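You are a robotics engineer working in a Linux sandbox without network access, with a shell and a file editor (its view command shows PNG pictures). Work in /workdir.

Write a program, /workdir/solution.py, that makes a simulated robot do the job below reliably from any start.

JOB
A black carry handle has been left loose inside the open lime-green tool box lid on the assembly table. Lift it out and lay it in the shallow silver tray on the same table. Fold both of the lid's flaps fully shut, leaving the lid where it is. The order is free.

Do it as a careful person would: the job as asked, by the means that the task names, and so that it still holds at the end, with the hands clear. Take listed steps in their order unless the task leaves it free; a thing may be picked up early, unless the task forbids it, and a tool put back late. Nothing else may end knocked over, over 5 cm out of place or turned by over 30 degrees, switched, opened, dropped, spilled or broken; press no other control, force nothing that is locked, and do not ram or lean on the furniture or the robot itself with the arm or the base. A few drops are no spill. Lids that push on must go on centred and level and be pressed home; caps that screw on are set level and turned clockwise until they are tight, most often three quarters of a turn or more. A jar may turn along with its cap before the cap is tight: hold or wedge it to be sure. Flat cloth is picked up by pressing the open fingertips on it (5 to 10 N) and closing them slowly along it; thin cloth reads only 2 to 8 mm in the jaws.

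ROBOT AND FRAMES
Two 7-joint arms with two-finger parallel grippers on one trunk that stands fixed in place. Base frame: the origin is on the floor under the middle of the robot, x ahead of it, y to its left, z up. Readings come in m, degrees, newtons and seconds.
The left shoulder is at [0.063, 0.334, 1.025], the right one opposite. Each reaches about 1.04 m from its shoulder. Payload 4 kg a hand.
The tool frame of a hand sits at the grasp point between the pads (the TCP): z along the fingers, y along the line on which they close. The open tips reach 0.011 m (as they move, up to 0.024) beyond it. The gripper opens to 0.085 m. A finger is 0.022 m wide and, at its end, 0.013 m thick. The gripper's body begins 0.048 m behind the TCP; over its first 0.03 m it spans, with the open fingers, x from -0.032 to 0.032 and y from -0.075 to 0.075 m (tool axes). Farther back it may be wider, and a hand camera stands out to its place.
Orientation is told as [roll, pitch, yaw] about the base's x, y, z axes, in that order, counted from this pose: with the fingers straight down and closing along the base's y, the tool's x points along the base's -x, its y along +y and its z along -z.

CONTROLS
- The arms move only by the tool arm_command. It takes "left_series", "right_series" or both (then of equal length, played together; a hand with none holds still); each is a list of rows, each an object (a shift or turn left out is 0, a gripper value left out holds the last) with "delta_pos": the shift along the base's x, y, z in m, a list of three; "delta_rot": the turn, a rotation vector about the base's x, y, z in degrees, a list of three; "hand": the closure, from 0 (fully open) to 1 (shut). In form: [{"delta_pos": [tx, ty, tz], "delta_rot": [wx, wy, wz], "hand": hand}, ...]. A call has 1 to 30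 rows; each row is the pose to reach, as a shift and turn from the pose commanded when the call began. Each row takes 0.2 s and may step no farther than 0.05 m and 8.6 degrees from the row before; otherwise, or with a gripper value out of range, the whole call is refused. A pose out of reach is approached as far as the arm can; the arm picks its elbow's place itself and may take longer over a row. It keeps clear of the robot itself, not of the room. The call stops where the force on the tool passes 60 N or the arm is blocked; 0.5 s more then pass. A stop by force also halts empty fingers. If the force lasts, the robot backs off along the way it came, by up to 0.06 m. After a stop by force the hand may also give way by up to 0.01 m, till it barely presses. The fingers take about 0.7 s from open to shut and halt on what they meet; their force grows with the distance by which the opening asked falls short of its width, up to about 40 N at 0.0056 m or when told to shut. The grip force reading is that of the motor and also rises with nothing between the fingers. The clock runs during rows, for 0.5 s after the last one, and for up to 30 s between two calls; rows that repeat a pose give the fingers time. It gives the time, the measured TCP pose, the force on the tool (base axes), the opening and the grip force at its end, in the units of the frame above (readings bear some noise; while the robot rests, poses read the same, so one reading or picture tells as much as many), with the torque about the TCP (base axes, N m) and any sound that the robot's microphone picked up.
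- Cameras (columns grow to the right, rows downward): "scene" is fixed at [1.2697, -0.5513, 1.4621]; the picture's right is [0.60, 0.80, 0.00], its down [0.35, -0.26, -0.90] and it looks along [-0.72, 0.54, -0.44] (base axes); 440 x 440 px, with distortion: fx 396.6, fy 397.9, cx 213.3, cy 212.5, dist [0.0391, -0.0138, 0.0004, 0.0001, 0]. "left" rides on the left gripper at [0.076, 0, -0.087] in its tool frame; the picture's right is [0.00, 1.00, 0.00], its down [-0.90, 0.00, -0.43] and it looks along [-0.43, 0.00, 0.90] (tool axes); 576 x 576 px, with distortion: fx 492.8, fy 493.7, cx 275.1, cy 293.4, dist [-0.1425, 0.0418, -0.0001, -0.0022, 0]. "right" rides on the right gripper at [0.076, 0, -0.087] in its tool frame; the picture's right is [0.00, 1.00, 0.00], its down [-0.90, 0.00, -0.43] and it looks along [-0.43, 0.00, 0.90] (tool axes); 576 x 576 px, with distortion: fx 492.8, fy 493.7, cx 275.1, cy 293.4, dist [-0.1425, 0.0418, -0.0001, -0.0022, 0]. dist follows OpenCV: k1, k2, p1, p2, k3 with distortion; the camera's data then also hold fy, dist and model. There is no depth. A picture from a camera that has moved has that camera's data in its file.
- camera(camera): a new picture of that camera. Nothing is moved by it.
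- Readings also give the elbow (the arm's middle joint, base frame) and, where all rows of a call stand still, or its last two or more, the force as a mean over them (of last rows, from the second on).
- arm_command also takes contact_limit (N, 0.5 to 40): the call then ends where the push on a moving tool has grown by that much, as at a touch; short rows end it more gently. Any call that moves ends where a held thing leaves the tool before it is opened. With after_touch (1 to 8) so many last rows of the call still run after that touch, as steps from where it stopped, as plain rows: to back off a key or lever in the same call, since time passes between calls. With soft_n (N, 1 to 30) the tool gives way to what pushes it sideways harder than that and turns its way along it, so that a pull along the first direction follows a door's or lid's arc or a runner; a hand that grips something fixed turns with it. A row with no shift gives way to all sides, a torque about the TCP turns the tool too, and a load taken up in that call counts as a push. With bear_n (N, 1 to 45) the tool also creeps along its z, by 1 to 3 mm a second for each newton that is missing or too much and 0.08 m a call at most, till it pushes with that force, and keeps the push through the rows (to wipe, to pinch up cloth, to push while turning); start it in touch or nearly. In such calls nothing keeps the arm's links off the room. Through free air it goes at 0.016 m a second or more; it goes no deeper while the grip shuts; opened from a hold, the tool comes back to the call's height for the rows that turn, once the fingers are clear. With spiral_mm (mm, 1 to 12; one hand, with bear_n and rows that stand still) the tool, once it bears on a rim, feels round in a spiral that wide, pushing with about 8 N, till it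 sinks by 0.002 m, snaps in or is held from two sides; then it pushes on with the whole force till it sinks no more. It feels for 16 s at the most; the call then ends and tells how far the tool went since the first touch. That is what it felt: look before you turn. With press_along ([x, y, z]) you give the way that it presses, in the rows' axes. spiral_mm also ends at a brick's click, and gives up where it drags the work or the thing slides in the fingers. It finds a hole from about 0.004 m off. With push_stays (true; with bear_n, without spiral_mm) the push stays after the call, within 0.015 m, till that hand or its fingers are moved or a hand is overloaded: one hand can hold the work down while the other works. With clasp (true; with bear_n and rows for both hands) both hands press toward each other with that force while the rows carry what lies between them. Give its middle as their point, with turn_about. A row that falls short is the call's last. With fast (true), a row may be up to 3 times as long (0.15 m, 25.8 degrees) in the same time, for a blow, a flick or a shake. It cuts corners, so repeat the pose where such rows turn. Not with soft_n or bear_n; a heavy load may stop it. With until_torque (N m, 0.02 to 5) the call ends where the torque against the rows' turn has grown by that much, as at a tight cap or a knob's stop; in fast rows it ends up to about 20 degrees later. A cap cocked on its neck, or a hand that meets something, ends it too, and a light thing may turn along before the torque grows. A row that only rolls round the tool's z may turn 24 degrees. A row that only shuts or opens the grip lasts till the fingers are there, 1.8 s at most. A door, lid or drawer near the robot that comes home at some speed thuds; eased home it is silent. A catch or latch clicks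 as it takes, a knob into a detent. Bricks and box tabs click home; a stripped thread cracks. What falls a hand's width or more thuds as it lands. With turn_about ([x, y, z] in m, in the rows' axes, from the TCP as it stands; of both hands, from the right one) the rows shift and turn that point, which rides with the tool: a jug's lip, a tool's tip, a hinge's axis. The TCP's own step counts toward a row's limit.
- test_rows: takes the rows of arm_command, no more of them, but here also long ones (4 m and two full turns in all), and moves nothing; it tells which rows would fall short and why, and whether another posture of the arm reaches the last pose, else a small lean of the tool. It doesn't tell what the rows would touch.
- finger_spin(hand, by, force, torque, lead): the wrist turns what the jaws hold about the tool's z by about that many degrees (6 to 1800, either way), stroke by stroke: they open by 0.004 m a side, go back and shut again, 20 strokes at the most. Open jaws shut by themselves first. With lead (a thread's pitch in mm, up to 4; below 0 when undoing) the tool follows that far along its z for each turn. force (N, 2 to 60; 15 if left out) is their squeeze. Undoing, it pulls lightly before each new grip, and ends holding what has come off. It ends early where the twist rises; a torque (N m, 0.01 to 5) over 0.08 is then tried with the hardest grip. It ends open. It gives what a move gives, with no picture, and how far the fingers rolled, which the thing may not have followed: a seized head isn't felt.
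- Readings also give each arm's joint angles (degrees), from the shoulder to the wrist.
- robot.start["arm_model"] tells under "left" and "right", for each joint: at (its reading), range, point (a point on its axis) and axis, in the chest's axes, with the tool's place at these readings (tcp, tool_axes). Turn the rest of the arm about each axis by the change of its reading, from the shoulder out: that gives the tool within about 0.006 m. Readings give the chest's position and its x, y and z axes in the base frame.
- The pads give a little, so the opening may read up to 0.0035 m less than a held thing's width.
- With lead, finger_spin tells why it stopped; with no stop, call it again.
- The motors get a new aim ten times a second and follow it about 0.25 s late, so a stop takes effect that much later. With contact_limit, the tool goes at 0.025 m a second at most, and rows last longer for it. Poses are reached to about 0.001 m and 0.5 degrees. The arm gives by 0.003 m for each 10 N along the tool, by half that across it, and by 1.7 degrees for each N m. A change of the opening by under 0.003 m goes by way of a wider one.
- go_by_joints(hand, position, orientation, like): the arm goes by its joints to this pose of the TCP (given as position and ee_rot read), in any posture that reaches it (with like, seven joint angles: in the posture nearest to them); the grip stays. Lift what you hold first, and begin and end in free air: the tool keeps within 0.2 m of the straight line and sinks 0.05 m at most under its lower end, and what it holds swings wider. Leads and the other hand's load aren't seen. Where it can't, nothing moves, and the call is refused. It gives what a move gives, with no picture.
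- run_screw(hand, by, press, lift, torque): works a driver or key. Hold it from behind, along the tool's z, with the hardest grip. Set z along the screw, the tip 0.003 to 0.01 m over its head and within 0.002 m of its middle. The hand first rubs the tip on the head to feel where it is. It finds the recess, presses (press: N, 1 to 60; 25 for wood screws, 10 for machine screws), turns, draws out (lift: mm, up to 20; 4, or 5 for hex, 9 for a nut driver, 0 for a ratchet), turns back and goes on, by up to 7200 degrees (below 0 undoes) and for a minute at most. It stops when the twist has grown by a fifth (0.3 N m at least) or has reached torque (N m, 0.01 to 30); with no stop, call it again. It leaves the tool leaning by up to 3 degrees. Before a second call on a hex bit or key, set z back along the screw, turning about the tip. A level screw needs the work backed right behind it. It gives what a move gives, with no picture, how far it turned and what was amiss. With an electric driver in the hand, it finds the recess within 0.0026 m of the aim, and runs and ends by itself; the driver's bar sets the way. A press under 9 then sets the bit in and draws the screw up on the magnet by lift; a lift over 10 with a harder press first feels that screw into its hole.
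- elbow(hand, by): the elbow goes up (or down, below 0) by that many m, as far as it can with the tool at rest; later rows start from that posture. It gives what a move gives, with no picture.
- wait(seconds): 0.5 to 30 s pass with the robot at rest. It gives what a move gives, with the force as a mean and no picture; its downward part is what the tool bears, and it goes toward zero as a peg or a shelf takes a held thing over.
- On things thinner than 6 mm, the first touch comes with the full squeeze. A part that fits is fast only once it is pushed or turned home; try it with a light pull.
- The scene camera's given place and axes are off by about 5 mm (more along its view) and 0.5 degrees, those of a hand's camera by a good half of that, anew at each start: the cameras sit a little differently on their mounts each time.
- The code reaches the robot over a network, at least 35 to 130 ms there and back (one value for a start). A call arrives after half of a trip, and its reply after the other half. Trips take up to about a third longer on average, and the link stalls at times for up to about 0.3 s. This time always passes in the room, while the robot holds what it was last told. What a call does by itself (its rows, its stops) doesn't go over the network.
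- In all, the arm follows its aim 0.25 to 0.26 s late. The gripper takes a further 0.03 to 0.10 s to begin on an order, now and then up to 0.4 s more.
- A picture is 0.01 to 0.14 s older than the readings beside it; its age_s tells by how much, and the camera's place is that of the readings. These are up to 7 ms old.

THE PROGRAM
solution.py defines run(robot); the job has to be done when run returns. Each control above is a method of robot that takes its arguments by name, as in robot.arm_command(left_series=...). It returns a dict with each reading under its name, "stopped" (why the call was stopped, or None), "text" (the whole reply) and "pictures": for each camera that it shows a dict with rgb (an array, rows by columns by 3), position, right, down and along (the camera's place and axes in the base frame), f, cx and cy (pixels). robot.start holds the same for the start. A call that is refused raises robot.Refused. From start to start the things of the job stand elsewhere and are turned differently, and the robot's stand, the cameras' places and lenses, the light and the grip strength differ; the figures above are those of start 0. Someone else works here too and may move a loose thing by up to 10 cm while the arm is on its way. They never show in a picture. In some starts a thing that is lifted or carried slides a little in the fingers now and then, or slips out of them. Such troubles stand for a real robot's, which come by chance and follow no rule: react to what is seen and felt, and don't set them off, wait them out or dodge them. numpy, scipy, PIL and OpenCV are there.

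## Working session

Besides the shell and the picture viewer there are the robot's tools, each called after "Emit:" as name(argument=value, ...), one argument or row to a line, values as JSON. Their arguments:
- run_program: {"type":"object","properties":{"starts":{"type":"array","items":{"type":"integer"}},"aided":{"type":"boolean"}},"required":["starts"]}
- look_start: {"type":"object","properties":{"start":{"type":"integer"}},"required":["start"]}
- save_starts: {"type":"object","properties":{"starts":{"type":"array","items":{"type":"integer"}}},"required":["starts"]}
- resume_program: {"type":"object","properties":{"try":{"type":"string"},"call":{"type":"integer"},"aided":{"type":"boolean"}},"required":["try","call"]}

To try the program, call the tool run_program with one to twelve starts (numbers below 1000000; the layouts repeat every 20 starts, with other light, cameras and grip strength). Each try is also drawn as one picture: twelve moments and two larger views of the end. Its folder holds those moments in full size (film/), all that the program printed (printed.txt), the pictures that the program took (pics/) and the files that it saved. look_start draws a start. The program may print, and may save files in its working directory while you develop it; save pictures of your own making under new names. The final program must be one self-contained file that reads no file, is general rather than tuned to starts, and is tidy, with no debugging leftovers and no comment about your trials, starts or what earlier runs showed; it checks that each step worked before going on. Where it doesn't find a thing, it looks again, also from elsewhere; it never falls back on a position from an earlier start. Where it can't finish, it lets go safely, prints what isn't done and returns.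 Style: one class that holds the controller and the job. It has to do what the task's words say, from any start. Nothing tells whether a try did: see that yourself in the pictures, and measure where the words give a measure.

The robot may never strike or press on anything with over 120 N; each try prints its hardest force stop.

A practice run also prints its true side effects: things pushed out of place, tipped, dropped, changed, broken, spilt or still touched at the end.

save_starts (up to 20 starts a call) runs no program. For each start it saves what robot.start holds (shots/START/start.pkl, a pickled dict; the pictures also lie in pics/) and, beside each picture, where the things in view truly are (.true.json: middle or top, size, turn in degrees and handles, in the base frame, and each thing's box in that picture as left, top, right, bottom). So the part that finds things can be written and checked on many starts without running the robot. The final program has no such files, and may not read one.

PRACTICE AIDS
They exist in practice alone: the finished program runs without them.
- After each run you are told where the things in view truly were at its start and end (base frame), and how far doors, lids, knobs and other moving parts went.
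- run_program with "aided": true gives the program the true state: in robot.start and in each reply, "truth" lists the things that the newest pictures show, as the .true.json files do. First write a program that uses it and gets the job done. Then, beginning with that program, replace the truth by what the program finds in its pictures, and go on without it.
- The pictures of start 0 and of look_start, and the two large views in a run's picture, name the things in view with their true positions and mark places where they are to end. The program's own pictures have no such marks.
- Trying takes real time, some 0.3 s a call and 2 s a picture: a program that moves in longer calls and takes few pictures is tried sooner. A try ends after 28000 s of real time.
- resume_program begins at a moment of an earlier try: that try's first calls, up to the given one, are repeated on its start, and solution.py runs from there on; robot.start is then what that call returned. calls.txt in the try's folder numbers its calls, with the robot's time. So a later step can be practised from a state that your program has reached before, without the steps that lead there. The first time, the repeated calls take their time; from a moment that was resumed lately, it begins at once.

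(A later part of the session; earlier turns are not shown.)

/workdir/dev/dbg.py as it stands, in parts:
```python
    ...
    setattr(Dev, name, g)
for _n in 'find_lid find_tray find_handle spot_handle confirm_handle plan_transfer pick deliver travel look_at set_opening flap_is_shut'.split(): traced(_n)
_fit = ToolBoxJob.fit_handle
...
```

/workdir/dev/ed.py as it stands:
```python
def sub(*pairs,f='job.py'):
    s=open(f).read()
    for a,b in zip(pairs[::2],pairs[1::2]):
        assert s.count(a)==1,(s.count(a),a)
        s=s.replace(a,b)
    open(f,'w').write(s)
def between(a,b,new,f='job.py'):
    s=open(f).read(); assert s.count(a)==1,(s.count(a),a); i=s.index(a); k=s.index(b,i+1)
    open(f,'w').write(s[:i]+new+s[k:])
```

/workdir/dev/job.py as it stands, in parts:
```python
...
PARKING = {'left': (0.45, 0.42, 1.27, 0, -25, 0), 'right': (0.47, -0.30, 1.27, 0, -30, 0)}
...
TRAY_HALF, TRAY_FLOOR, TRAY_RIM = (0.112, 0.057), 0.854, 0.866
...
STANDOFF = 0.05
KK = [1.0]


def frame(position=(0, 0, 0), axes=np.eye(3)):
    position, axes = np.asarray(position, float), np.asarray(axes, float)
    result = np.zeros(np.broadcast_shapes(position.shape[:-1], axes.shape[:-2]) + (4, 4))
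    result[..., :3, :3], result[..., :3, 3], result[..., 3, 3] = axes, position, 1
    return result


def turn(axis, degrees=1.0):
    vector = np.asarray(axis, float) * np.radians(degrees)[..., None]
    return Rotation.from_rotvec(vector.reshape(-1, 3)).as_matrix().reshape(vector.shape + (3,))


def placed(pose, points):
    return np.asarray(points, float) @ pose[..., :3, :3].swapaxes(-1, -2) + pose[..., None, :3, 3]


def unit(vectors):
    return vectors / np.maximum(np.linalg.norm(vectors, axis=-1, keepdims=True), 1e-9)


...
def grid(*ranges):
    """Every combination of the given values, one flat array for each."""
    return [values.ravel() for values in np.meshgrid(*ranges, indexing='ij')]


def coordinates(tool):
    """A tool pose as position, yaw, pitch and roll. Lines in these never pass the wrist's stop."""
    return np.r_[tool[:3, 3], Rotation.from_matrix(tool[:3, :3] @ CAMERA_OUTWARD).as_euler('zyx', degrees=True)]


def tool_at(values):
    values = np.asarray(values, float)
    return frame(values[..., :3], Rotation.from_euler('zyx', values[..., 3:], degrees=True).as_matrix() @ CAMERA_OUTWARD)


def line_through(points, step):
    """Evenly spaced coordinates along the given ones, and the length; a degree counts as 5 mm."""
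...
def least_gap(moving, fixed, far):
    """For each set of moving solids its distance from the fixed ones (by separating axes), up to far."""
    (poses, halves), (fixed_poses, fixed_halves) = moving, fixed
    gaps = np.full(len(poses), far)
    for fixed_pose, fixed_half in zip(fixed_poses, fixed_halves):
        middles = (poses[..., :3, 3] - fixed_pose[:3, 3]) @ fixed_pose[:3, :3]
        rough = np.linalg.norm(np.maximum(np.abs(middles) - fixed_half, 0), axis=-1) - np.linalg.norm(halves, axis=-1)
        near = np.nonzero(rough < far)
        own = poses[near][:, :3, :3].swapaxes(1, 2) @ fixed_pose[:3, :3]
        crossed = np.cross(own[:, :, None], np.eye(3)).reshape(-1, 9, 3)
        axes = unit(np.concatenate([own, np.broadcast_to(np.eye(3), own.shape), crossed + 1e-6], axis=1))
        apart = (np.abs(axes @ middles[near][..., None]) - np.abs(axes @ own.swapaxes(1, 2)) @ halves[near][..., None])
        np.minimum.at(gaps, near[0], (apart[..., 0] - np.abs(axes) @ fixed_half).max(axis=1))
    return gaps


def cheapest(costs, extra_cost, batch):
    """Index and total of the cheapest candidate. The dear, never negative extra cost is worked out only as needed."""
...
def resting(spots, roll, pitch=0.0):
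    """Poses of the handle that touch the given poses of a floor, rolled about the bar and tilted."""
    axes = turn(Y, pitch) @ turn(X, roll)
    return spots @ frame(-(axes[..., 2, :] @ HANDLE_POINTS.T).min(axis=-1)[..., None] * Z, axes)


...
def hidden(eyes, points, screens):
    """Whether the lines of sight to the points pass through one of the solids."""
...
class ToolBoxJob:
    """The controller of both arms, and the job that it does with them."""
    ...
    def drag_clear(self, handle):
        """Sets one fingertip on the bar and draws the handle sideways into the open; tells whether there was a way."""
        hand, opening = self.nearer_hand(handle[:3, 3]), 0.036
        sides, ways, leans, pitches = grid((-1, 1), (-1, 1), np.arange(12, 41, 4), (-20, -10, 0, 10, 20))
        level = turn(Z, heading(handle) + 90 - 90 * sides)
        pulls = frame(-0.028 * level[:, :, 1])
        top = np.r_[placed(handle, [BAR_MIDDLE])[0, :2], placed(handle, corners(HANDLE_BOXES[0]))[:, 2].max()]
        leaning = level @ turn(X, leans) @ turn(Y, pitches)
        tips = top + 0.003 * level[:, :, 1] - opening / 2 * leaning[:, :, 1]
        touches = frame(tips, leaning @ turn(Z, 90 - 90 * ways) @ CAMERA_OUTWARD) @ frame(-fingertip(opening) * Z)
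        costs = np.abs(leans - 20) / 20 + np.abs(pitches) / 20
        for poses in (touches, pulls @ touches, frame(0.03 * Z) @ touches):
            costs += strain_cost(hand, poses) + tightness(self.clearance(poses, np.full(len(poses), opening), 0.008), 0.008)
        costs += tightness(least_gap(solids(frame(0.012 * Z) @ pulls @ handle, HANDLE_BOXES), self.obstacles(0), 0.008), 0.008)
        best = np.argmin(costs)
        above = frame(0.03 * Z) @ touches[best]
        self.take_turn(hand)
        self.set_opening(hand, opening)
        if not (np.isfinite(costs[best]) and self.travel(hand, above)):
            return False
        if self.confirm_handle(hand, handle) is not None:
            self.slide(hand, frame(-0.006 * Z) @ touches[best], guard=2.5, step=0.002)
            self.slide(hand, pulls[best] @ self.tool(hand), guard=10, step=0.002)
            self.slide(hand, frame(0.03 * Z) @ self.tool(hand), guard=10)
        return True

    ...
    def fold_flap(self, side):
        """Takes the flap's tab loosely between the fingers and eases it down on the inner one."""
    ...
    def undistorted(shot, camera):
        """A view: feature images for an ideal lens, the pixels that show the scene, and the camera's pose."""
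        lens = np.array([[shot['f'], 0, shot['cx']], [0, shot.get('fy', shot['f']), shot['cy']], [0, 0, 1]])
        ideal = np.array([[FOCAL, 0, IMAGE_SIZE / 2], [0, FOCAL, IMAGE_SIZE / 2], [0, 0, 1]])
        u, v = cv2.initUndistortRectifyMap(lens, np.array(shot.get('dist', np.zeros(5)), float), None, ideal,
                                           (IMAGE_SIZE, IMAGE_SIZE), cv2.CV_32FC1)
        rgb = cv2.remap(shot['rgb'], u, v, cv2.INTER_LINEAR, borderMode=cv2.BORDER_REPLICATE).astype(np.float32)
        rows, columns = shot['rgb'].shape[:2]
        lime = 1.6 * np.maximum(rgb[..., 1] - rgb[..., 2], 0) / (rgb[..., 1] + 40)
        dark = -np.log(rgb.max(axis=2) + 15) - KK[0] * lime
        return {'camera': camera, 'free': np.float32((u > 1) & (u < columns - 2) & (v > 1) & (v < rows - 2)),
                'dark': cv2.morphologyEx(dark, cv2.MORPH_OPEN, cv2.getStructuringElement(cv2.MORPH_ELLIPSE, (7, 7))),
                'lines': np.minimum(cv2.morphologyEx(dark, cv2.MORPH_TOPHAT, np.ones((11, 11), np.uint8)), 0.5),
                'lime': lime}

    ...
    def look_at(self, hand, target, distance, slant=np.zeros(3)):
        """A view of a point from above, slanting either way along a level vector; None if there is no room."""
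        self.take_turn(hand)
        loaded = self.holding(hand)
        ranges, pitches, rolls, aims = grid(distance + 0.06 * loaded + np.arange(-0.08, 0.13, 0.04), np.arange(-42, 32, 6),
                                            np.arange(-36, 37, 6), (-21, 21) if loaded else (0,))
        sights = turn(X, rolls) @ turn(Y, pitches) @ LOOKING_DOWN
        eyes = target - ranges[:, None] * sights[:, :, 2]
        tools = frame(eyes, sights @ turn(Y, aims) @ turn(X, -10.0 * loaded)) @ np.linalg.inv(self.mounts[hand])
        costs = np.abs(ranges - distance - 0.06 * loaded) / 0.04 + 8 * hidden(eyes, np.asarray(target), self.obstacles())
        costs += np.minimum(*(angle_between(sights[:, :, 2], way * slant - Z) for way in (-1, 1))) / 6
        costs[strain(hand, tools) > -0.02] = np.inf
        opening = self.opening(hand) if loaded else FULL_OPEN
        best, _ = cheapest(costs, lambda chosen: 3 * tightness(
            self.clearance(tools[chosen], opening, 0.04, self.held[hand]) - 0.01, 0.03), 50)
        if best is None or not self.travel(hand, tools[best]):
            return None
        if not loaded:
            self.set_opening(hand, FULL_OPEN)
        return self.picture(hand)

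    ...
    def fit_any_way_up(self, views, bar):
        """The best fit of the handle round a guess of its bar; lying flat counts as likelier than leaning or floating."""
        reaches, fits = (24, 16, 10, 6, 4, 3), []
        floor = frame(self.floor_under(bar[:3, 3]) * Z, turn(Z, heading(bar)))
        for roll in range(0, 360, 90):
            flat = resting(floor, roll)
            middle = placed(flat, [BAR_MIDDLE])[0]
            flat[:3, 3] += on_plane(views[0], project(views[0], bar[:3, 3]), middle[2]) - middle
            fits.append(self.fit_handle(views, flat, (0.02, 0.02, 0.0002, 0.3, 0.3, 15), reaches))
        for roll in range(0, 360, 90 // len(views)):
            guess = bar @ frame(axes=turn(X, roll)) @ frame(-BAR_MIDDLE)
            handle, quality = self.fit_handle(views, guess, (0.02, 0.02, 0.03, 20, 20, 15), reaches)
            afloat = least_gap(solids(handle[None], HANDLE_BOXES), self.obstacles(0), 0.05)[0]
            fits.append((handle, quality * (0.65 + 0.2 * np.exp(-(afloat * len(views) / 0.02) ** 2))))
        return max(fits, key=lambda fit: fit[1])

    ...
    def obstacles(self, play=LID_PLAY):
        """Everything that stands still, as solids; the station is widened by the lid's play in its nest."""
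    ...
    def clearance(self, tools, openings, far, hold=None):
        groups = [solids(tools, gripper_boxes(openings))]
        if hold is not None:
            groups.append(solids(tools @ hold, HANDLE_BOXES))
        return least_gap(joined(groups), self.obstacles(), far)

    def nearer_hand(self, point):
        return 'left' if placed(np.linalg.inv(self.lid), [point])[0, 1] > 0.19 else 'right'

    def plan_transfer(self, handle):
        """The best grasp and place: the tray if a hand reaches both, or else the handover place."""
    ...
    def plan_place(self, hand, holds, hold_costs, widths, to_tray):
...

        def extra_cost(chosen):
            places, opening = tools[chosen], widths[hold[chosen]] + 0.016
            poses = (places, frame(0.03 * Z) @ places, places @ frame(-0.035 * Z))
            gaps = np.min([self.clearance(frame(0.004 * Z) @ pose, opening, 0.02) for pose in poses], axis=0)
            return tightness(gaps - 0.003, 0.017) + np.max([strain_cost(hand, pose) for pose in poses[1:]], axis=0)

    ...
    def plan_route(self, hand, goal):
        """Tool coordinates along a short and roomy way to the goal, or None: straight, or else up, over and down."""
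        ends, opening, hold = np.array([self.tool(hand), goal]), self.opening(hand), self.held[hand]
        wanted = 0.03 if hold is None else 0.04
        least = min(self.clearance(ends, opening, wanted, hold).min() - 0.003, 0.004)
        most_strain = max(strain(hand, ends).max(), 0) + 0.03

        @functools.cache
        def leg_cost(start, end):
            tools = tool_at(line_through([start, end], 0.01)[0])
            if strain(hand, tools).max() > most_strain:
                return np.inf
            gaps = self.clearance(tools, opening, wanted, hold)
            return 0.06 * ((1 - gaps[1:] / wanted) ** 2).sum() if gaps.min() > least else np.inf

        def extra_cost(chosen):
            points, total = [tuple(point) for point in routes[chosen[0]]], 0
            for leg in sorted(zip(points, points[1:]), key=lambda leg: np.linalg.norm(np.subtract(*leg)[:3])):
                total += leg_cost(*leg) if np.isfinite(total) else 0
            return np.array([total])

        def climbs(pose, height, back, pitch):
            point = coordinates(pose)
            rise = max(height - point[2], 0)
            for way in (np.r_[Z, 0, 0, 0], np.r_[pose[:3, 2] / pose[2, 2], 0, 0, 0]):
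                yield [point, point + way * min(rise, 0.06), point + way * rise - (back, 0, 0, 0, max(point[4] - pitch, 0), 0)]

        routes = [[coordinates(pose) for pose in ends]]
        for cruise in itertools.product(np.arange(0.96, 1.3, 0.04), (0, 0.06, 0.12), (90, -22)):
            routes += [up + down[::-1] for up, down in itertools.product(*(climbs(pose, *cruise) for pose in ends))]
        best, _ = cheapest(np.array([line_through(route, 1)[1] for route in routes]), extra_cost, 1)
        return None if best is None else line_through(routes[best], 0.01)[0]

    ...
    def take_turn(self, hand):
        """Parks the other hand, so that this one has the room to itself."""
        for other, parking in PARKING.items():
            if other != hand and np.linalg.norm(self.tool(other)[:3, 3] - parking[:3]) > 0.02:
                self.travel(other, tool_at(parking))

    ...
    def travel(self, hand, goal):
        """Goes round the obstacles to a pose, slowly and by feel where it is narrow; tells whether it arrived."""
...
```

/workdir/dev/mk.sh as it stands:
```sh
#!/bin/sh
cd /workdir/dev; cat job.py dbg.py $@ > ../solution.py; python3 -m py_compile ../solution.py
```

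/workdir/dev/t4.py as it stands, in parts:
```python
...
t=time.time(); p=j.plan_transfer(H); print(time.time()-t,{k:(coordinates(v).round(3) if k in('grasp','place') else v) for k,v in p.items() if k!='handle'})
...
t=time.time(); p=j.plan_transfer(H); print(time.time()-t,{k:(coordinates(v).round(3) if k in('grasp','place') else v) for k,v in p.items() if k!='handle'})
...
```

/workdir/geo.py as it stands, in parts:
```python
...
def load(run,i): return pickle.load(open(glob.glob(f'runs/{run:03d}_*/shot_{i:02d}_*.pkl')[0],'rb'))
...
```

```bash
cd /workdir/dev; python3 - <<'E'
from ed import *
sub(" - KK[0] * lime"," - 0.8 * lime","KK = [1.0]\n","","quality * (0.65 + 0.2 * np.exp(","quality * (0.55 + 0.15 * len(views) * np.exp(")
E
cat t4.py | head -40; cat ../truth.py; python3 - <<'E'
import json,glob
for f in sorted(glob.glob('/workdir/shots/0/*.true.json')+glob.glob('/workdir/shots/0/*/*.true.json')): print(f,[t['name'] for t in (lambda d: d if isinstance(d,list) else d.get('things',d))(json.load(open(f)))])
E
```

```text
import job as J, numpy as np, pickle, time
from job import *
import old
class R:
    start=pickle.load(open('../shots/0/start.pkl','rb'))
j=ToolBoxJob(R); j.lid=frame([0.702,-0.28,0]); j.flaps={1:91.,-1:88.}
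j.tray=frame([0.624,0.587,0.854],turn(Z,-27.))
H=resting(frame([0.64,-0.205,0.949]),0.)
t=time.time(); p=j.plan_transfer(H); print(time.time()-t,{k:(coordinates(v).round(3) if k in('grasp','place') else v) for k,v in p.items() if k!='handle'})
H=resting(frame([0.54,0.03,0.85]),0.)
t=time.time(); p=j.plan_transfer(H); print(time.time()-t,{k:(coordinates(v).round(3) if k in('grasp','place') else v) for k,v in p.items() if k!='handle'})
for s in range(1,7):
    v=old.V(10,0,s); t=time.time(); T=j.spot_tray(v); print(s,time.time()-t,None if T is None else (T[:3,3].round(3),np.degrees(np.arctan2(T[1,0],T[0,0]))),v['truth']['weighing tray'])
    v=old.V(10,1,s); t=time.time(); j.lid=j.guess_lid(v); print('  lid',round(time.time()-t,1),j.lid[:2,3].round(3),v['truth']['tool box lid number one']['centre'])
    t=time.time(); hs=j.spot_handle(v); print('  h',round(time.time()-t,1),[(h[:3,3].round(3),h[:3,2].round(2)) for h in hs],v['truth']['carry handle']['centre'])
import json,pickle
def truth(s):
    T={}
    for c in ('scene','right','left'):
        for t in json.load(open(f'shots/{s}/pics/000_{c}.true.json'))['things']: T[t['name']]=t
    return T
/workdir/shots/0/pics/000_left.true.json ['carry handle', 'weighing tray', 'left flap of lid number one', 'right flap of lid number one', 'left closing rod', 'right closing rod', 'tool box lid number one', 'right press ram']
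/workdir/shots/0/pics/000_right.true.json ['carry handle', 'weighing tray', 'left flap of lid number one', 'right flap of lid number one', 'left closing rod', 'right closing rod', 'tool box lid number one', 'right press ram']
/workdir/shots/0/pics/000_scene.true.json ['carry handle', 'weighing tray', 'left flap of lid number one', 'right flap of lid number one', 'left closing rod', 'right closing rod', 'tool box lid number one', 'right press ram']
```

```bash
cd /workdir/dev; cat > fake.py <<'E'
from job import *
import pickle,json,time,sys
def truth(s):
    T={}
    for c in ('scene','right','left'):
        for t in json.load(open(f'../shots/{s}/pics/000_{c}.true.json'))['things']: T[t['name']]=t
    return T
class R: start=pickle.load(open('../shots/0/start.pkl','rb'))
class Fake(ToolBoxJob):
    def __init__(s,n):
        super().__init__(R); T=truth(n)
        c=(np.array(T['left flap of lid number one']['pivot'])+T['right flap of lid number one']['pivot'])/2
        s.lid=frame((c[0],c[1],0)); s.flaps={1:91.,-1:88.}; t=T['weighing tray']
        s.tray=frame((*t['centre'][:2],TRAY_FLOOR),turn(Z,float(t['yaw'])))
        s.T={h:tool_at(p) for h,p in PARKING.items()}; s.o={h:0.085 for h in PARKING}; s.log=[]
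    def tool(s,h): return s.T[h]
    def opening(s,h): return s.o[h]
    def set_opening(s,h,w): s.o[h]=w; return w
    def follow(s,h,poses,guard=None,openings=None): s.T[h]=poses[-1]; return True
    def picture(s,h): return True
    def rel(s,P): return np.round(coordinates(np.linalg.inv(s.lid)@P),3).tolist()
    def plan_route(s,h,g):
        t=time.time(); r=super().plan_route(h,g)
        if r is None: s.log.append(f'NOROUTE({h} {s.rel(s.T[h])} {s.rel(g)})')
        else:
            gaps=s.clearance(tool_at(r),s.o[h],0.04,s.held[h]); s.log.append('%d/%d/%.0fs'%(len(r),(gaps<0.012).sum(),time.time()-t))
        return r
    def go(s,H):
        p=s.plan_transfer(H)
        if p is None: s.log.append('NOPLAN'); return
        h=p['hand']; s.log.append(f"[{h} c={p['cost']:.0f} {np.round(s.rel(p['grasp'])[3:]).astype(int).tolist()}]"); s.take_turn(h); s.o[h]=p['opening']; s.travel(h,p['grasp']@frame(-STANDOFF*Z)); s.T[h]=p['grasp']; s.o[h]=p['width']
        s.held[h]=hold=np.linalg.inv(p['grasp'])@H
        if p['to_tray'] and not s.look_at(h,s.tray[:3,3],0.4): s.log.append('NOLOOK')
        s.travel(h,frame(0.03*Z)@p['place']); s.held[h]=None; s.T[h]=p['place']@frame(-0.035*Z); s.o[h]+=0.016
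        return p['place']@hold,p['to_tray']
    def look(s,H):
        h=s.nearer_hand(H[:3,3])
        if not s.look_at(h,H[:3,3],0.32) or not s.look_at(h,H[:3,3],0.28,0.55*unit(np.cross(Z,H[:3,0]))): s.log.append('NOLOOK')
if __name__=='__main__':
  for n in map(int,sys.argv[1:]):
    j=Fake(n); H=resting(j.lid@frame((-0.062,0.074,0.949)),0.)
    for _ in range(3):
        j.look(H); r=j.go(H)
        if not r: break
        H,done=r
        if done: j.look(H); break
    j.take_turn('right')
    for side in (1,-1): j.fold_flap(side); j.flap_is_shut=None
    print(n,j.lid[:2,3].round(2),' '.join(j.log),flush=True)
E
sed -i "s/^    def picture(s,h): return True/    def picture(s,h): return True\n    def slide(s,h,g,guard=None,step=0): s.T[h]=g; return True/" fake.py
export OMP_NUM_THREADS=1; python3 fake.py 0 1 2 3 4 5 6 7 8 9 > /tmp/a 2>&1 & python3 fake.py 10 11 12 13 14 15 16 17 18 19 > /tmp/b 2>&1; wait; cat /tmp/a /tmp/b
```

```text
Traceback (most recent call last):
  File "/workdir/dev/fake.py", line 42, in <module>
    j=Fake(n); H=resting(j.lid@frame((-0.062,0.074,0.949)),0.)
  File "/workdir/dev/fake.py", line 11, in __init__
    super().__init__(R); T=truth(n)
    ~~~~~~~~~~~~~~~~^^^
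  File "/workdir/dev/job.py", line 382, in __init__
    self.mounts = {hand: np.linalg.inv(self.tool(hand)) @ self.stated_camera(robot.start['pictures'][hand])
                                       ~~~~~~~~~^^^^^^
  File "/workdir/dev/fake.py", line 16, in tool
    def tool(s,h): return s.T[h]
                          ^^^
AttributeError: 'Fake' object has no attribute 'T'
Traceback (most recent call last):
  File "/workdir/dev/fake.py", line 42, in <module>
    j=Fake(n); H=resting(j.lid@frame((-0.062,0.074,0.949)),0.)
  File "/workdir/dev/fake.py", line 11, in __init__
    super().__init__(R); T=truth(n)
    ~~~~~~~~~~~~~~~~^^^
  File "/workdir/dev/job.py", line 382, in __init__
    self.mounts = {hand: np.linalg.inv(self.tool(hand)) @ self.stated_camera(robot.start['pictures'][hand])
                                       ~~~~~~~~~^^^^^^
  File "/workdir/dev/fake.py", line 16, in tool
    def tool(s,h): return s.T[h]
                          ^^^
AttributeError: 'Fake' object has no attribute 'T'
```

```bash
cd /workdir/dev; python3 - <<'E'
from ed import *
sub("        super().__init__(R); T=truth(n)","        s.T={h:ToolBoxJob(R).tool(h) for h in PARKING}; super().__init__(R); T=truth(n)",f='fake.py')
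E
export OMP_NUM_THREADS=1; python3 fake.py 0 1 2 3 4 5 6 7 8 9 > /tmp/a 2>&1 & python3 fake.py 10 11 12 13 14 15 16 17 18 19 > /tmp/b 2>&1; wait; cat /tmp/a /tmp/b
```

```text
Traceback (most recent call last):
  File "/workdir/dev/fake.py", line 42, in <module>
    j=Fake(n); H=resting(j.lid@frame((-0.062,0.074,0.949)),0.)
  File "/workdir/dev/fake.py", line 14, in __init__
    s.tray=frame((*t['centre'][:2],TRAY_FLOOR),turn(Z,float(t['yaw'])))
                   ~^^^^^^^^^^
KeyError: 'centre'
Traceback (most recent call last):
  File "/workdir/dev/fake.py", line 42, in <module>
    j=Fake(n); H=resting(j.lid@frame((-0.062,0.074,0.949)),0.)
  File "/workdir/dev/fake.py", line 14, in __init__
    s.tray=frame((*t['centre'][:2],TRAY_FLOOR),turn(Z,float(t['yaw'])))
                   ~^^^^^^^^^^
KeyError: 'centre'
```

```bash
cd /workdir/dev; sed -i "s/t\['centre'\]\[:2\],TRAY_FLOOR/t['top'][:2],TRAY_FLOOR/" fake.py
export OMP_NUM_THREADS=1; python3 fake.py 0 1 2 3 4 5 6 7 8 9 > /tmp/a 2>&1 & python3 fake.py 10 11 12 13 14 15 16 17 18 19 > /tmp/b 2>&1; wait; cat /tmp/a /tmp/b
```

```text
0 [ 0.7  -0.28] 21/0/0s 14/0/0s [right c=18 [0, 0, 20]] 46/0/1s 69/4/10s 52/0/1s 45/0/0s 11/0/0s [left c=8 [0, 0, 24]] 17/1/1s 95/2/4s 35/1/3s 37/0/1s 17/0/0s 30/0/0s 32/0/0s 33/0/1s
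1 [ 0.69 -0.28] 20/0/0s 14/0/0s [right c=18 [0, 0, 20]] 16/0/0s 69/4/9s 52/0/1s 45/0/0s 11/0/0s [left c=0 [0, 0, 0]] 17/1/0s 72/2/3s 32/0/0s 26/0/0s 20/0/0s 26/0/0s 31/0/0s 33/0/1s
2 [ 0.71 -0.23] 24/0/0s 14/0/0s [right c=18 [0, 0, 20]] 46/0/1s 69/4/9s 58/0/1s 41/0/0s 11/0/0s [left c=0 [0, 0, -4]] 24/0/1s 68/2/7s 31/0/0s 23/0/0s 20/0/0s 29/0/0s 35/0/0s 33/0/1s
Traceback (most recent call last):
  File "/workdir/dev/fake.py", line 42, in <module>
    j=Fake(n); H=resting(j.lid@frame((-0.062,0.074,0.949)),0.)
  File "/workdir/dev/fake.py", line 13, in __init__
    s.lid=frame((c[0],c[1],0)); s.flaps={1:91.,-1:88.}; t=T['weighing tray']
                                                          ~^^^^^^^^^^^^^^^^^
KeyError: 'weighing tray'
10 [ 0.71 -0.33] 20/0/0s 14/0/0s [right c=18 [0, 0, 20]] 46/0/1s 69/4/9s 48/0/1s 50/0/0s 11/0/0s [left c=2 [0, 0, 16]] 15/0/0s 84/2/3s 42/3/3s 32/0/0s 20/0/0s 35/0/0s 30/0/0s 33/0/1s
11 [ 0.75 -0.23] 27/0/0s 14/0/0s [right c=19 [0, -8, 20]] 42/0/1s 76/4/9s 57/0/2s 42/0/0s 11/0/0s [left c=1 [0, -8, 8]] 11/0/0s 92/3/8s 32/0/1s 17/0/0s 14/0/0s 38/0/0s 38/0/0s 33/0/1s
12 [ 0.7  -0.33] 19/0/0s 14/0/0s [right c=18 [0, 0, 20]] 16/0/0s 69/4/8s 48/0/1s 50/0/0s 11/0/0s [left c=0 [0, 0, 0]] 17/1/0s 77/2/2s 31/0/0s 23/0/0s 14/0/0s 28/0/0s 29/0/0s 33/0/1s
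Traceback (most recent call last):
  File "/workdir/dev/fake.py", line 42, in <module>
    j=Fake(n); H=resting(j.lid@frame((-0.062,0.074,0.949)),0.)
  File "/workdir/dev/fake.py", line 13, in __init__
    s.lid=frame((c[0],c[1],0)); s.flaps={1:91.,-1:88.}; t=T['weighing tray']
                                                          ~^^^^^^^^^^^^^^^^^
KeyError: 'weighing tray'
```

```bash
cd /workdir/dev; python3 - <<'E'
from ed import *
sub("t=T['weighing tray']","t=T.get('weighing tray') or {'top':placed(s.lid,[(0.048,0.8+0.057*(n%2),0)])[0],'yaw':142+n*(n!=3)*17}",f='fake.py')
sub("""        near = np.nonzero(rough < far)
""","""        near = np.nonzero(rough < far)
        if not len(near[0]):
            continue
""","""    gaps = np.full(len(poses), far)
""","""    gaps, radii = np.full(len(poses), far), np.linalg.norm(halves, axis=-1)
""","axis=-1) - np.linalg.norm(halves, axis=-1)","axis=-1) - radii")
between("        def extra_cost(chosen):\n            points, total","        def climbs(",'''        def cruise_cost(chosen):
            route, total = routes[chosen[0]], 0
            for index in (1, 3, 2):
                total += leg_cost(*route[index:index + 2]) if np.isfinite(total) else 0
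            return np.array([total])

''')
sub("""                yield [point, point + way * min(rise, 0.06), point + way * rise - (back, 0, 0, 0, max(point[4] - pitch, 0), 0)]
""","""                top = point + way * rise - (back, 0, 0, 0, max(point[4] - pitch, 0), 0)
                yield [tuple(point), tuple(point + way * min(rise, 0.06)), tuple(top)]
""","routes = [[coordinates(pose) for pose in ends]]","routes = [[tuple(coordinates(pose)) for pose in ends for _ in range(3)]]",
"""        best, _ = cheapest(np.array([line_through(route, 1)[1] for route in routes]), extra_cost, 1)
""","""        costs = [line_through(route, 1)[1] + leg_cost(*route[:2]) + leg_cost(*route[4:]) for route in routes]
        best, _ = cheapest(np.array(costs), cruise_cost, 1)
""","""            tools = tool_at(line_through([start, end], 0.01)[0])
            if strain""","""            if start == end:
                return 0
            tools = tool_at(line_through([start, end], 0.01)[0])
            if strain""")
E
export OMP_NUM_THREADS=1; python3 fake.py 0 1 2 3 4 5 6 7 8 9 > /tmp/a 2>&1 & python3 fake.py 10 11 12 13 14 15 16 17 18 19 > /tmp/b 2>&1; wait; cat /tmp/a /tmp/b
```

```text
0 [ 0.7  -0.28] 21/0/0s 14/0/0s [right c=18 [0, 0, 20]] 46/0/0s 69/4/3s 52/0/0s 45/0/0s 11/0/0s [left c=8 [0, 0, 24]] 19/1/0s 95/2/1s 35/1/0s 37/0/0s 17/0/0s 30/0/0s 32/0/0s 33/0/0s
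1 [ 0.69 -0.28] 20/0/0s 14/0/0s [right c=18 [0, 0, 20]] 16/0/0s 69/4/3s 52/0/0s 45/0/0s 11/0/0s [left c=0 [0, 0, 0]] 18/0/0s 72/2/1s 32/0/0s 26/0/0s 20/0/0s 26/0/0s 31/0/0s 33/0/0s
2 [ 0.71 -0.23] 24/0/0s 14/0/0s [right c=18 [0, 0, 20]] 46/0/0s 69/4/3s 58/0/0s 41/0/0s 11/0/0s [left c=0 [0, 0, -4]] 24/0/0s 68/2/1s 31/0/0s 23/0/0s 20/0/0s 29/0/0s 35/0/0s 33/0/0s
3 [ 0.75 -0.33] 23/0/0s 14/0/0s [right c=18 [0, 0, 20]] NOROUTE(right [-0.093, 0.143, 1.124, -0.004, -25.361, -24.056] [-0.062, 0.052, 1.044, 0.0, 0.0, 20.0]) 69/4/3s 49/0/0s 51/0/0s 11/0/0s [left c=10 [0, 0, 0]] 18/0/0s 83/2/1s 62/12/1s 29/0/0s 17/0/0s 39/0/0s 34/0/0s 33/0/0s
4 [ 0.75 -0.23] 27/0/0s 14/0/0s [right c=19 [0, -8, 20]] 42/0/0s 76/4/3s 57/0/0s 42/0/0s 11/0/0s [left c=3 [0, -18, 8]] 12/1/0s 93/4/3s 30/0/0s 34/0/0s 17/0/0s 44/0/0s 38/0/0s 33/0/0s
5 [ 0.75 -0.28] 24/0/0s 14/0/0s [right c=18 [0, 0, 20]] NOROUTE(right [-0.093, 0.143, 1.124, -0.004, -25.361, -24.056] [-0.062, 0.052, 1.044, 0.0, 0.0, 20.0]) 69/4/3s 53/0/0s 46/0/0s 11/0/0s [left c=0 [0, 0, 0]] 18/0/0s 81/2/1s 31/0/0s 25/0/0s 17/0/0s 34/0/0s 35/0/0s 33/0/0s
6 [ 0.75 -0.28] 24/0/0s 14/0/0s [right c=18 [0, 0, 20]] NOROUTE(right [-0.093, 0.143, 1.124, -0.004, -25.361, -24.056] [-0.062, 0.052, 1.044, 0.0, 0.0, 20.0]) 69/4/2s 53/0/0s 46/0/0s 11/0/0s [left c=4 [0, -30, 8]] 12/2/0s 88/10/2s 47/1/0s 56/0/0s 11/0/0s 43/0/0s 35/0/0s 33/0/0s
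7 [ 0.7  -0.33] 19/0/0s 14/0/0s [right c=18 [0, 0, 20]] 16/0/0s 69/4/3s 48/0/0s 50/0/0s 11/0/0s [left c=1 [0, 8, 0]] 21/0/0s 89/2/2s 92/16/3s 78/0/0s 20/0/0s 33/0/0s 29/0/0s 33/0/0s
8 [ 0.75 -0.33] 23/0/0s 14/0/0s [right c=18 [0, 0, 20]] NOROUTE(right [-0.093, 0.143, 1.124, -0.004, -25.361, -24.056] [-0.062, 0.052, 1.044, 0.0, 0.0, 20.0]) 69/4/3s 49/0/0s 51/0/0s 11/0/0s [left c=0 [0, 0, 0]] 18/0/0s 65/2/1s 35/0/0s 29/0/0s 20/0/0s 27/0/0s 34/0/0s 33/0/0s
9 [ 0.76 -0.33] 24/0/0s 14/0/0s [right c=19 [0, -8, 20]] 12/0/0s 76/4/3s 48/0/0s 51/0/0s 11/0/0s [left c=13 [0, -8, -4]] 16/0/0s 93/2/2s NOROUTE(left [-0.04, 0.857, 1.211, 2.283, -20.999, 27.704] [0.043, 0.824, 0.93, -63.855, -40.363, 11.233]) 46/0/0s 17/0/0s 39/0/0s 34/0/0s 34/1/0s
10 [ 0.71 -0.33] 20/0/0s 14/0/0s [right c=18 [0, 0, 20]] 46/0/0s 69/4/3s 48/0/0s 50/0/0s 11/0/0s [left c=2 [0, 0, 16]] 15/0/0s 84/2/2s 42/3/0s 32/0/0s 20/0/0s 35/0/0s 30/0/0s 33/0/0s
11 [ 0.75 -0.23] 27/0/0s 14/0/0s [right c=19 [0, -8, 20]] 42/0/0s 76/4/3s 57/0/0s 42/0/0s 11/0/0s [left c=1 [0, -8, 8]] 11/0/0s 92/3/2s 32/0/0s 17/0/0s 14/0/0s 38/0/0s 38/0/0s 33/0/0s
12 [ 0.7  -0.33] 19/0/0s 14/0/0s [right c=18 [0, 0, 20]] 16/0/0s 69/4/3s 48/0/0s 50/0/0s 11/0/0s [left c=0 [0, 0, 0]] 18/0/0s 77/2/1s 31/0/0s 23/0/0s 14/0/0s 28/0/0s 29/0/0s 33/0/0s
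13 [ 0.75 -0.33] 23/0/0s 14/0/0s [right c=18 [0, 0, 20]] NOROUTE(right [-0.093, 0.143, 1.124, -0.004, -25.361, -24.056] [-0.062, 0.052, 1.044, 0.0, 0.0, 20.0]) 69/4/4s 49/0/0s 51/0/0s 11/0/0s [left c=7 [0, -18, 8]] 11/0/0s 97/3/3s 32/0/1s 17/0/0s 11/0/0s 42/0/0s 34/0/0s 33/0/0s
14 [ 0.75 -0.28] 24/0/0s 14/0/0s [right c=18 [0, 0, 20]] NOROUTE(right [-0.093, 0.143, 1.124, -0.004, -25.361, -24.056] [-0.062, 0.052, 1.044, 0.0, 0.0, 20.0]) 69/4/3s 53/0/0s 46/0/0s 11/0/0s [left c=0 [0, 0, 4]] 15/0/0s 80/2/2s 38/0/0s 32/0/0s 20/0/0s 31/0/0s 35/0/0s 33/0/0s
15 [ 0.69 -0.28] 20/0/0s 14/0/0s [right c=18 [0, 0, 20]] 16/0/0s 69/4/3s 52/0/0s 45/0/0s 11/0/0s [left c=0 [0, 0, 0]] 18/0/0s 78/2/1s 56/0/0s 51/0/0s 17/0/0s 30/0/0s 31/0/0s 33/0/0s
16 [ 0.7  -0.33] 19/0/0s 14/0/0s [right c=18 [0, 0, 20]] 16/0/0s 69/4/3s 48/0/0s 50/0/0s 11/0/0s [left c=1 [0, -18, 8]] 11/0/0s 103/3/3s 44/0/0s 48/0/0s 17/0/0s 40/0/0s 29/0/0s 33/0/0s
17 [ 0.7  -0.28] 21/0/0s 14/0/0s [right c=18 [0, 0, 20]] 46/0/0s 69/4/3s 52/0/0s 45/0/0s 11/0/0s [left c=0 [0, -8, 8]] 11/0/0s 69/7/2s 31/0/0s 16/0/0s 11/0/0s 37/0/0s 32/0/0s 33/0/0s
18 [ 0.75 -0.28] 24/0/0s 14/0/0s [right c=18 [0, 0, 20]] NOROUTE(right [-0.093, 0.143, 1.124, -0.004, -25.361, -24.056] [-0.062, 0.052, 1.044, 0.0, 0.0, 20.0]) 69/4/3s 53/0/0s 46/0/0s 11/0/0s [left c=3 [0, -8, -8]] 19/0/0s 70/2/2s 32/0/0s 20/0/0s 20/0/0s 38/0/0s 35/0/0s 33/0/0s
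19 [ 0.65 -0.28] 17/0/0s 14/0/0s [right c=18 [0, 0, 20]] 16/0/0s 69/4/3s 51/0/0s 45/0/0s 11/0/0s [left c=2 [0, 0, -8]] 23/1/0s 60/2/2s 32/0/0s 29/0/0s 14/0/0s 28/0/0s 28/0/0s 33/0/0s
```

```bash
cd /workdir/dev; python3 - <<'E'
from ed import *
sub("""        least = min(self.clearance(ends, opening, wanted, hold).min() - 0.003, 0.004)
""","""        end_gaps = self.clearance(ends, opening, wanted, hold)
        least = min(end_gaps.min() - 0.003, 0.004)
""","def climbs(pose, height, back, pitch):","def climbs(pose, gap, height, back, pitch):",
"way * min(rise, 0.06))","way * min(rise, 0.06 if gap < 0.006 else 0.015))",
"(climbs(pose, *cruise) for pose in ends))]","(climbs(*end, *cruise) for end in zip(ends, end_gaps)))]",
"""        costs = np.abs(ranges - distance - 0.06 * loaded) / 0.04 + 8 * hidden(eyes, np.asarray(target), self.obstacles())
""","""        costs = np.abs(ranges - distance - 0.06 * loaded) / 0.04
        costs += sum(3 * hidden(eyes, target + 0.02 * way, self.obstacles()) for way in (X, -X, Y, -Y, 0 * Z))
""")
E
export OMP_NUM_THREADS=1; python3 fake.py 0 3 4 5 6 7 > /tmp/a 2>&1 & python3 fake.py 9 11 13 19 > /tmp/b 2>&1; wait; cat /tmp/a /tmp/b
cat > t13.py <<'E'
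from fake import *
# handle poses within the compartment: plan cost / drag feasibility
for n in (3,19):
  for roll,ys in ((0,(0.049,0.06,0.08,0.085,0.09,0.095,0.103)),(90,(0.056,0.075,0.096)),(270,(0.056,0.075,0.096)),(180,(0.05,0.075,0.1))):
    for y in ys:
        j=Fake(n); j.confirm_handle=lambda h,H:H; H=resting(j.lid@frame((-0.075,y,0.949)),float(roll))
        j.look(H); j.log=[]; j.go(H); a=' '.join(j.log); j.T={h:tool_at(p) for h,p in PARKING.items()}; j.log=[]
        d=j.drag_clear(H)
        print(n,roll,y,a,'| drag',d,j.rel(j.T['right']) if d else '',flush=True)
E
python3 t13.py
```

```text
0 [ 0.7  -0.28] 21/0/0s 14/0/0s [right c=18 [0, 0, 20]] 16/0/0s 69/4/3s 52/0/0s 45/0/0s 11/0/0s [left c=8 [0, 0, 24]] 19/1/0s 95/2/1s 35/1/1s 34/0/0s 17/0/0s 30/0/0s 32/0/0s 33/0/0s
3 [ 0.75 -0.33] 23/0/0s 14/0/0s [right c=18 [0, 0, 20]] 16/0/0s 75/4/3s 49/0/0s 51/0/0s 11/0/0s [left c=10 [0, 0, 0]] 18/0/0s 83/2/1s 62/12/1s 29/0/0s 17/0/0s 39/0/0s 34/0/0s 33/0/0s
4 [ 0.75 -0.23] 27/0/0s 14/0/0s [right c=19 [0, -8, 20]] 12/0/0s 73/4/4s 57/0/1s 42/0/0s 11/0/0s [left c=3 [0, -18, 8]] 12/1/0s 93/4/3s 30/0/0s 34/0/0s 17/0/0s 44/0/0s 38/0/0s 33/0/0s
5 [ 0.75 -0.28] 24/0/0s 14/0/0s [right c=18 [0, 0, 20]] 16/0/0s 69/4/3s 53/0/0s 46/0/0s 11/0/0s [left c=0 [0, 0, 0]] 18/0/0s 81/2/1s 31/0/0s 25/0/0s 17/0/0s 34/0/0s 35/0/0s 33/0/0s
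6 [ 0.75 -0.28] 24/0/0s 14/0/0s [right c=18 [0, 0, 20]] 16/0/0s 69/4/3s 53/0/0s 46/0/0s 11/0/0s [left c=4 [0, -30, 8]] 12/2/0s 88/10/2s 42/1/0s 56/0/0s 11/0/0s 43/0/0s 35/0/0s 33/0/0s
7 [ 0.7  -0.33] 19/0/0s 14/0/0s [right c=18 [0, 0, 20]] 16/0/0s 69/4/3s 48/0/0s 50/0/0s 11/0/0s [left c=1 [0, 8, 0]] 21/0/0s 81/2/2s 97/15/2s 79/0/0s 20/0/0s 33/0/0s 29/0/0s 33/0/0s
9 [ 0.76 -0.33] 24/0/0s 14/0/0s [right c=19 [0, -8, 20]] 12/0/0s 73/4/4s 48/0/0s 51/0/0s 11/0/0s [left c=13 [0, -8, -4]] 16/0/0s 93/2/2s NOROUTE(left [-0.04, 0.857, 1.211, 2.283, -20.999, 27.704] [0.043, 0.824, 0.93, -63.855, -40.363, 11.233]) 45/0/0s 17/0/0s 39/0/0s 34/0/0s 33/0/0s
11 [ 0.75 -0.23] 27/0/0s 14/0/0s [right c=19 [0, -8, 20]] 12/0/0s 73/4/4s 57/0/1s 42/0/0s 11/0/0s [left c=1 [0, -8, 8]] 11/0/0s 92/3/2s 32/0/0s 17/0/0s 14/0/0s 38/0/0s 38/0/0s 33/0/0s
13 [ 0.75 -0.33] 23/0/0s 14/0/0s [right c=18 [0, 0, 20]] 16/0/0s 75/4/3s 49/0/0s 51/0/0s 11/0/0s [left c=7 [0, -18, 8]] 11/0/0s 97/3/3s 32/0/1s 17/0/0s 11/0/0s 42/0/0s 34/0/0s 33/0/0s
19 [ 0.65 -0.28] 17/0/0s 14/0/0s [right c=18 [0, 0, 20]] 16/0/0s 69/4/3s 51/0/1s 45/0/0s 11/0/0s [left c=2 [0, 0, -8]] 23/1/1s 60/2/2s 32/0/1s 28/0/0s 14/0/0s 28/0/0s 28/0/0s 33/0/0s
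3 0 0.049 [right c=22 [0, -8, 0]] 22/1/0s 68/6/3s | drag False 
3 0 0.06 [right c=24 [0, -8, 0]] 22/2/0s 71/2/3s | drag False 
3 0 0.08 [right c=20 [0, 0, 24]] 17/0/0s 71/2/2s | drag True [-0.075, 0.032, 1.034, 0.0, 0.0, 12.0]
3 0 0.085 [right c=23 [0, 0, 24]] 17/0/0s 69/2/2s | drag True [-0.075, 0.037, 1.034, 0.0, 0.0, 12.0]
3 0 0.09 [right c=26 [0, 0, 28]] 15/0/0s 71/2/2s | drag True [-0.075, 0.041, 1.033, 0.0, 0.0, 16.0]
3 0 0.095 NOPLAN | drag False 
3 0 0.103 NOPLAN | drag False 
3 90 0.056 [right c=27 [0, -8, 12]] 30/0/0s 69/5/2s | drag False 
3 90 0.075 [right c=20 [0, -8, 4]] 20/0/0s 68/6/4s | drag False 
3 90 0.096 [right c=24 [0, 0, 16]] 21/0/0s 69/4/2s | drag False 
3 270 0.056 [right c=18 [0, 0, 8]] 32/0/0s 77/9/4s | drag False 
3 270 0.075 [right c=30 [0, 0, 20]] 16/0/0s 72/5/3s | drag False 
3 270 0.096 [right c=38 [-63, -19, 17]] 44/0/0s 76/6/4s | drag False 
3 180 0.05 [right c=29 [0, 0, 0]] 26/1/0s 65/5/2s | drag False 
3 180 0.075 [right c=26 [0, -18, 20]] 15/0/0s 71/6/3s | drag False 
3 180 0.1 NOPLAN | drag False 
19 0 0.049 [left c=15 [0, -30, -4]] 18/0/0s 75/3/0s 96/11/1s 34/0/0s | drag False 
19 0 0.06 [left c=19 [0, -30, -4]] 18/0/0s 74/4/0s 95/8/1s 34/0/0s | drag False 
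19 0 0.08 [right c=20 [0, 0, 24]] 17/0/0s 71/2/3s | drag True [-0.075, 0.032, 1.034, 0.0, 0.0, 12.0]
19 0 0.085 [right c=23 [0, 0, 24]] 17/0/0s 69/2/3s | drag True [-0.075, 0.037, 1.034, 0.0, 0.0, 12.0]
19 0 0.09 [right c=26 [0, 0, 28]] 15/0/0s 71/2/2s | drag True [-0.075, 0.041, 1.033, 0.0, 0.0, 16.0]
19 0 0.095 NOPLAN | drag False 
19 0 0.103 NOPLAN | drag False 
19 90 0.056 [right c=27 [0, 0, 12]] 34/0/0s 67/5/2s | drag False 
19 90 0.075 [left c=18 [0, -30, 0]] 19/0/0s 77/0/0s 96/5/1s 48/0/0s | drag False 
19 90 0.096 [right c=24 [0, 0, 16]] 21/0/0s 67/5/2s | drag False 
19 270 0.056 [right c=18 [0, 0, 8]] 32/0/0s 69/9/3s | drag False 
19 270 0.075 [right c=26 [-68, -1, 9]] 55/0/0s 72/4/3s | drag False 
19 270 0.096 [right c=28 [-67, 0, 20]] 53/0/0s 76/4/3s | drag False 
19 180 0.05 [left c=22 [0, -18, -8]] 18/0/0s 73/3/0s 90/8/2s 36/0/0s | drag False 
19 180 0.075 [right c=25 [0, -8, 20]] 16/0/0s 67/5/3s | drag False 
19 180 0.1 NOPLAN | drag False 
```

```bash
cd /workdir/dev; python3 - <<'E'
from ed import *
sub("self.nearer_hand(handle[:3, 3]), 0.036","self.nearer_hand(handle[:3, 3]), 0.026",
"sides, ways, leans, pitches = grid((-1, 1), (-1, 1), np.arange(12, 41, 4), (-20, -10, 0, 10, 20))",
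"sides, ways, leans, pitches, lengths = grid((-1, 1), (-1, 1), range(12, 45, 4), range(-20, 21, 10), (0.012, 0.018, 0.024))",
"frame(-0.028 * level[:, :, 1])","frame(-lengths[:, None] * level[:, :, 1])",
"np.abs(leans - 20) / 20 + np.abs(pitches) / 20","np.abs(leans - 20) / 20 + np.abs(pitches) / 20 - lengths / 0.004")
E
sed -i 's/for n in (3,19):/for n in (3,):/; s/((0,(0.049,0.06,0.08,0.085,0.09,0.095,0.103)),.*):$/((0,(0.09,0.095,0.1,0.104)),(270,(0.075,0.096))):/' t13.py; python3 t13.py; sed -i "s/flap_is_shut'.split/flap_is_shut drag_clear track_tray'.split/" dbg.py; ./mk.sh
```

```text
3 0 0.09 [right c=26 [0, 0, 28]] 15/0/0s 71/2/2s | drag True [-0.075, 0.06, 1.034, 0.0, 0.0, 20.0]
3 0 0.095 NOPLAN | drag True [-0.075, 0.058, 1.032, 0.0, 0.0, 24.0]
3 0 0.1 NOPLAN | drag True [-0.075, 0.061, 1.029, 0.0, 0.0, 32.0]
3 0 0.104 NOPLAN | drag True [-0.075, 0.058, 1.027, 0.0, 0.0, 36.0]
3 270 0.075 [right c=30 [0, 0, 20]] 16/0/0s 72/5/2s | drag True [-0.075, 0.06, 1.02, 0.0, 0.0, 16.0]
3 270 0.096 [right c=38 [-63, -19, 17]] 44/0/0s 76/6/4s | drag False 
```

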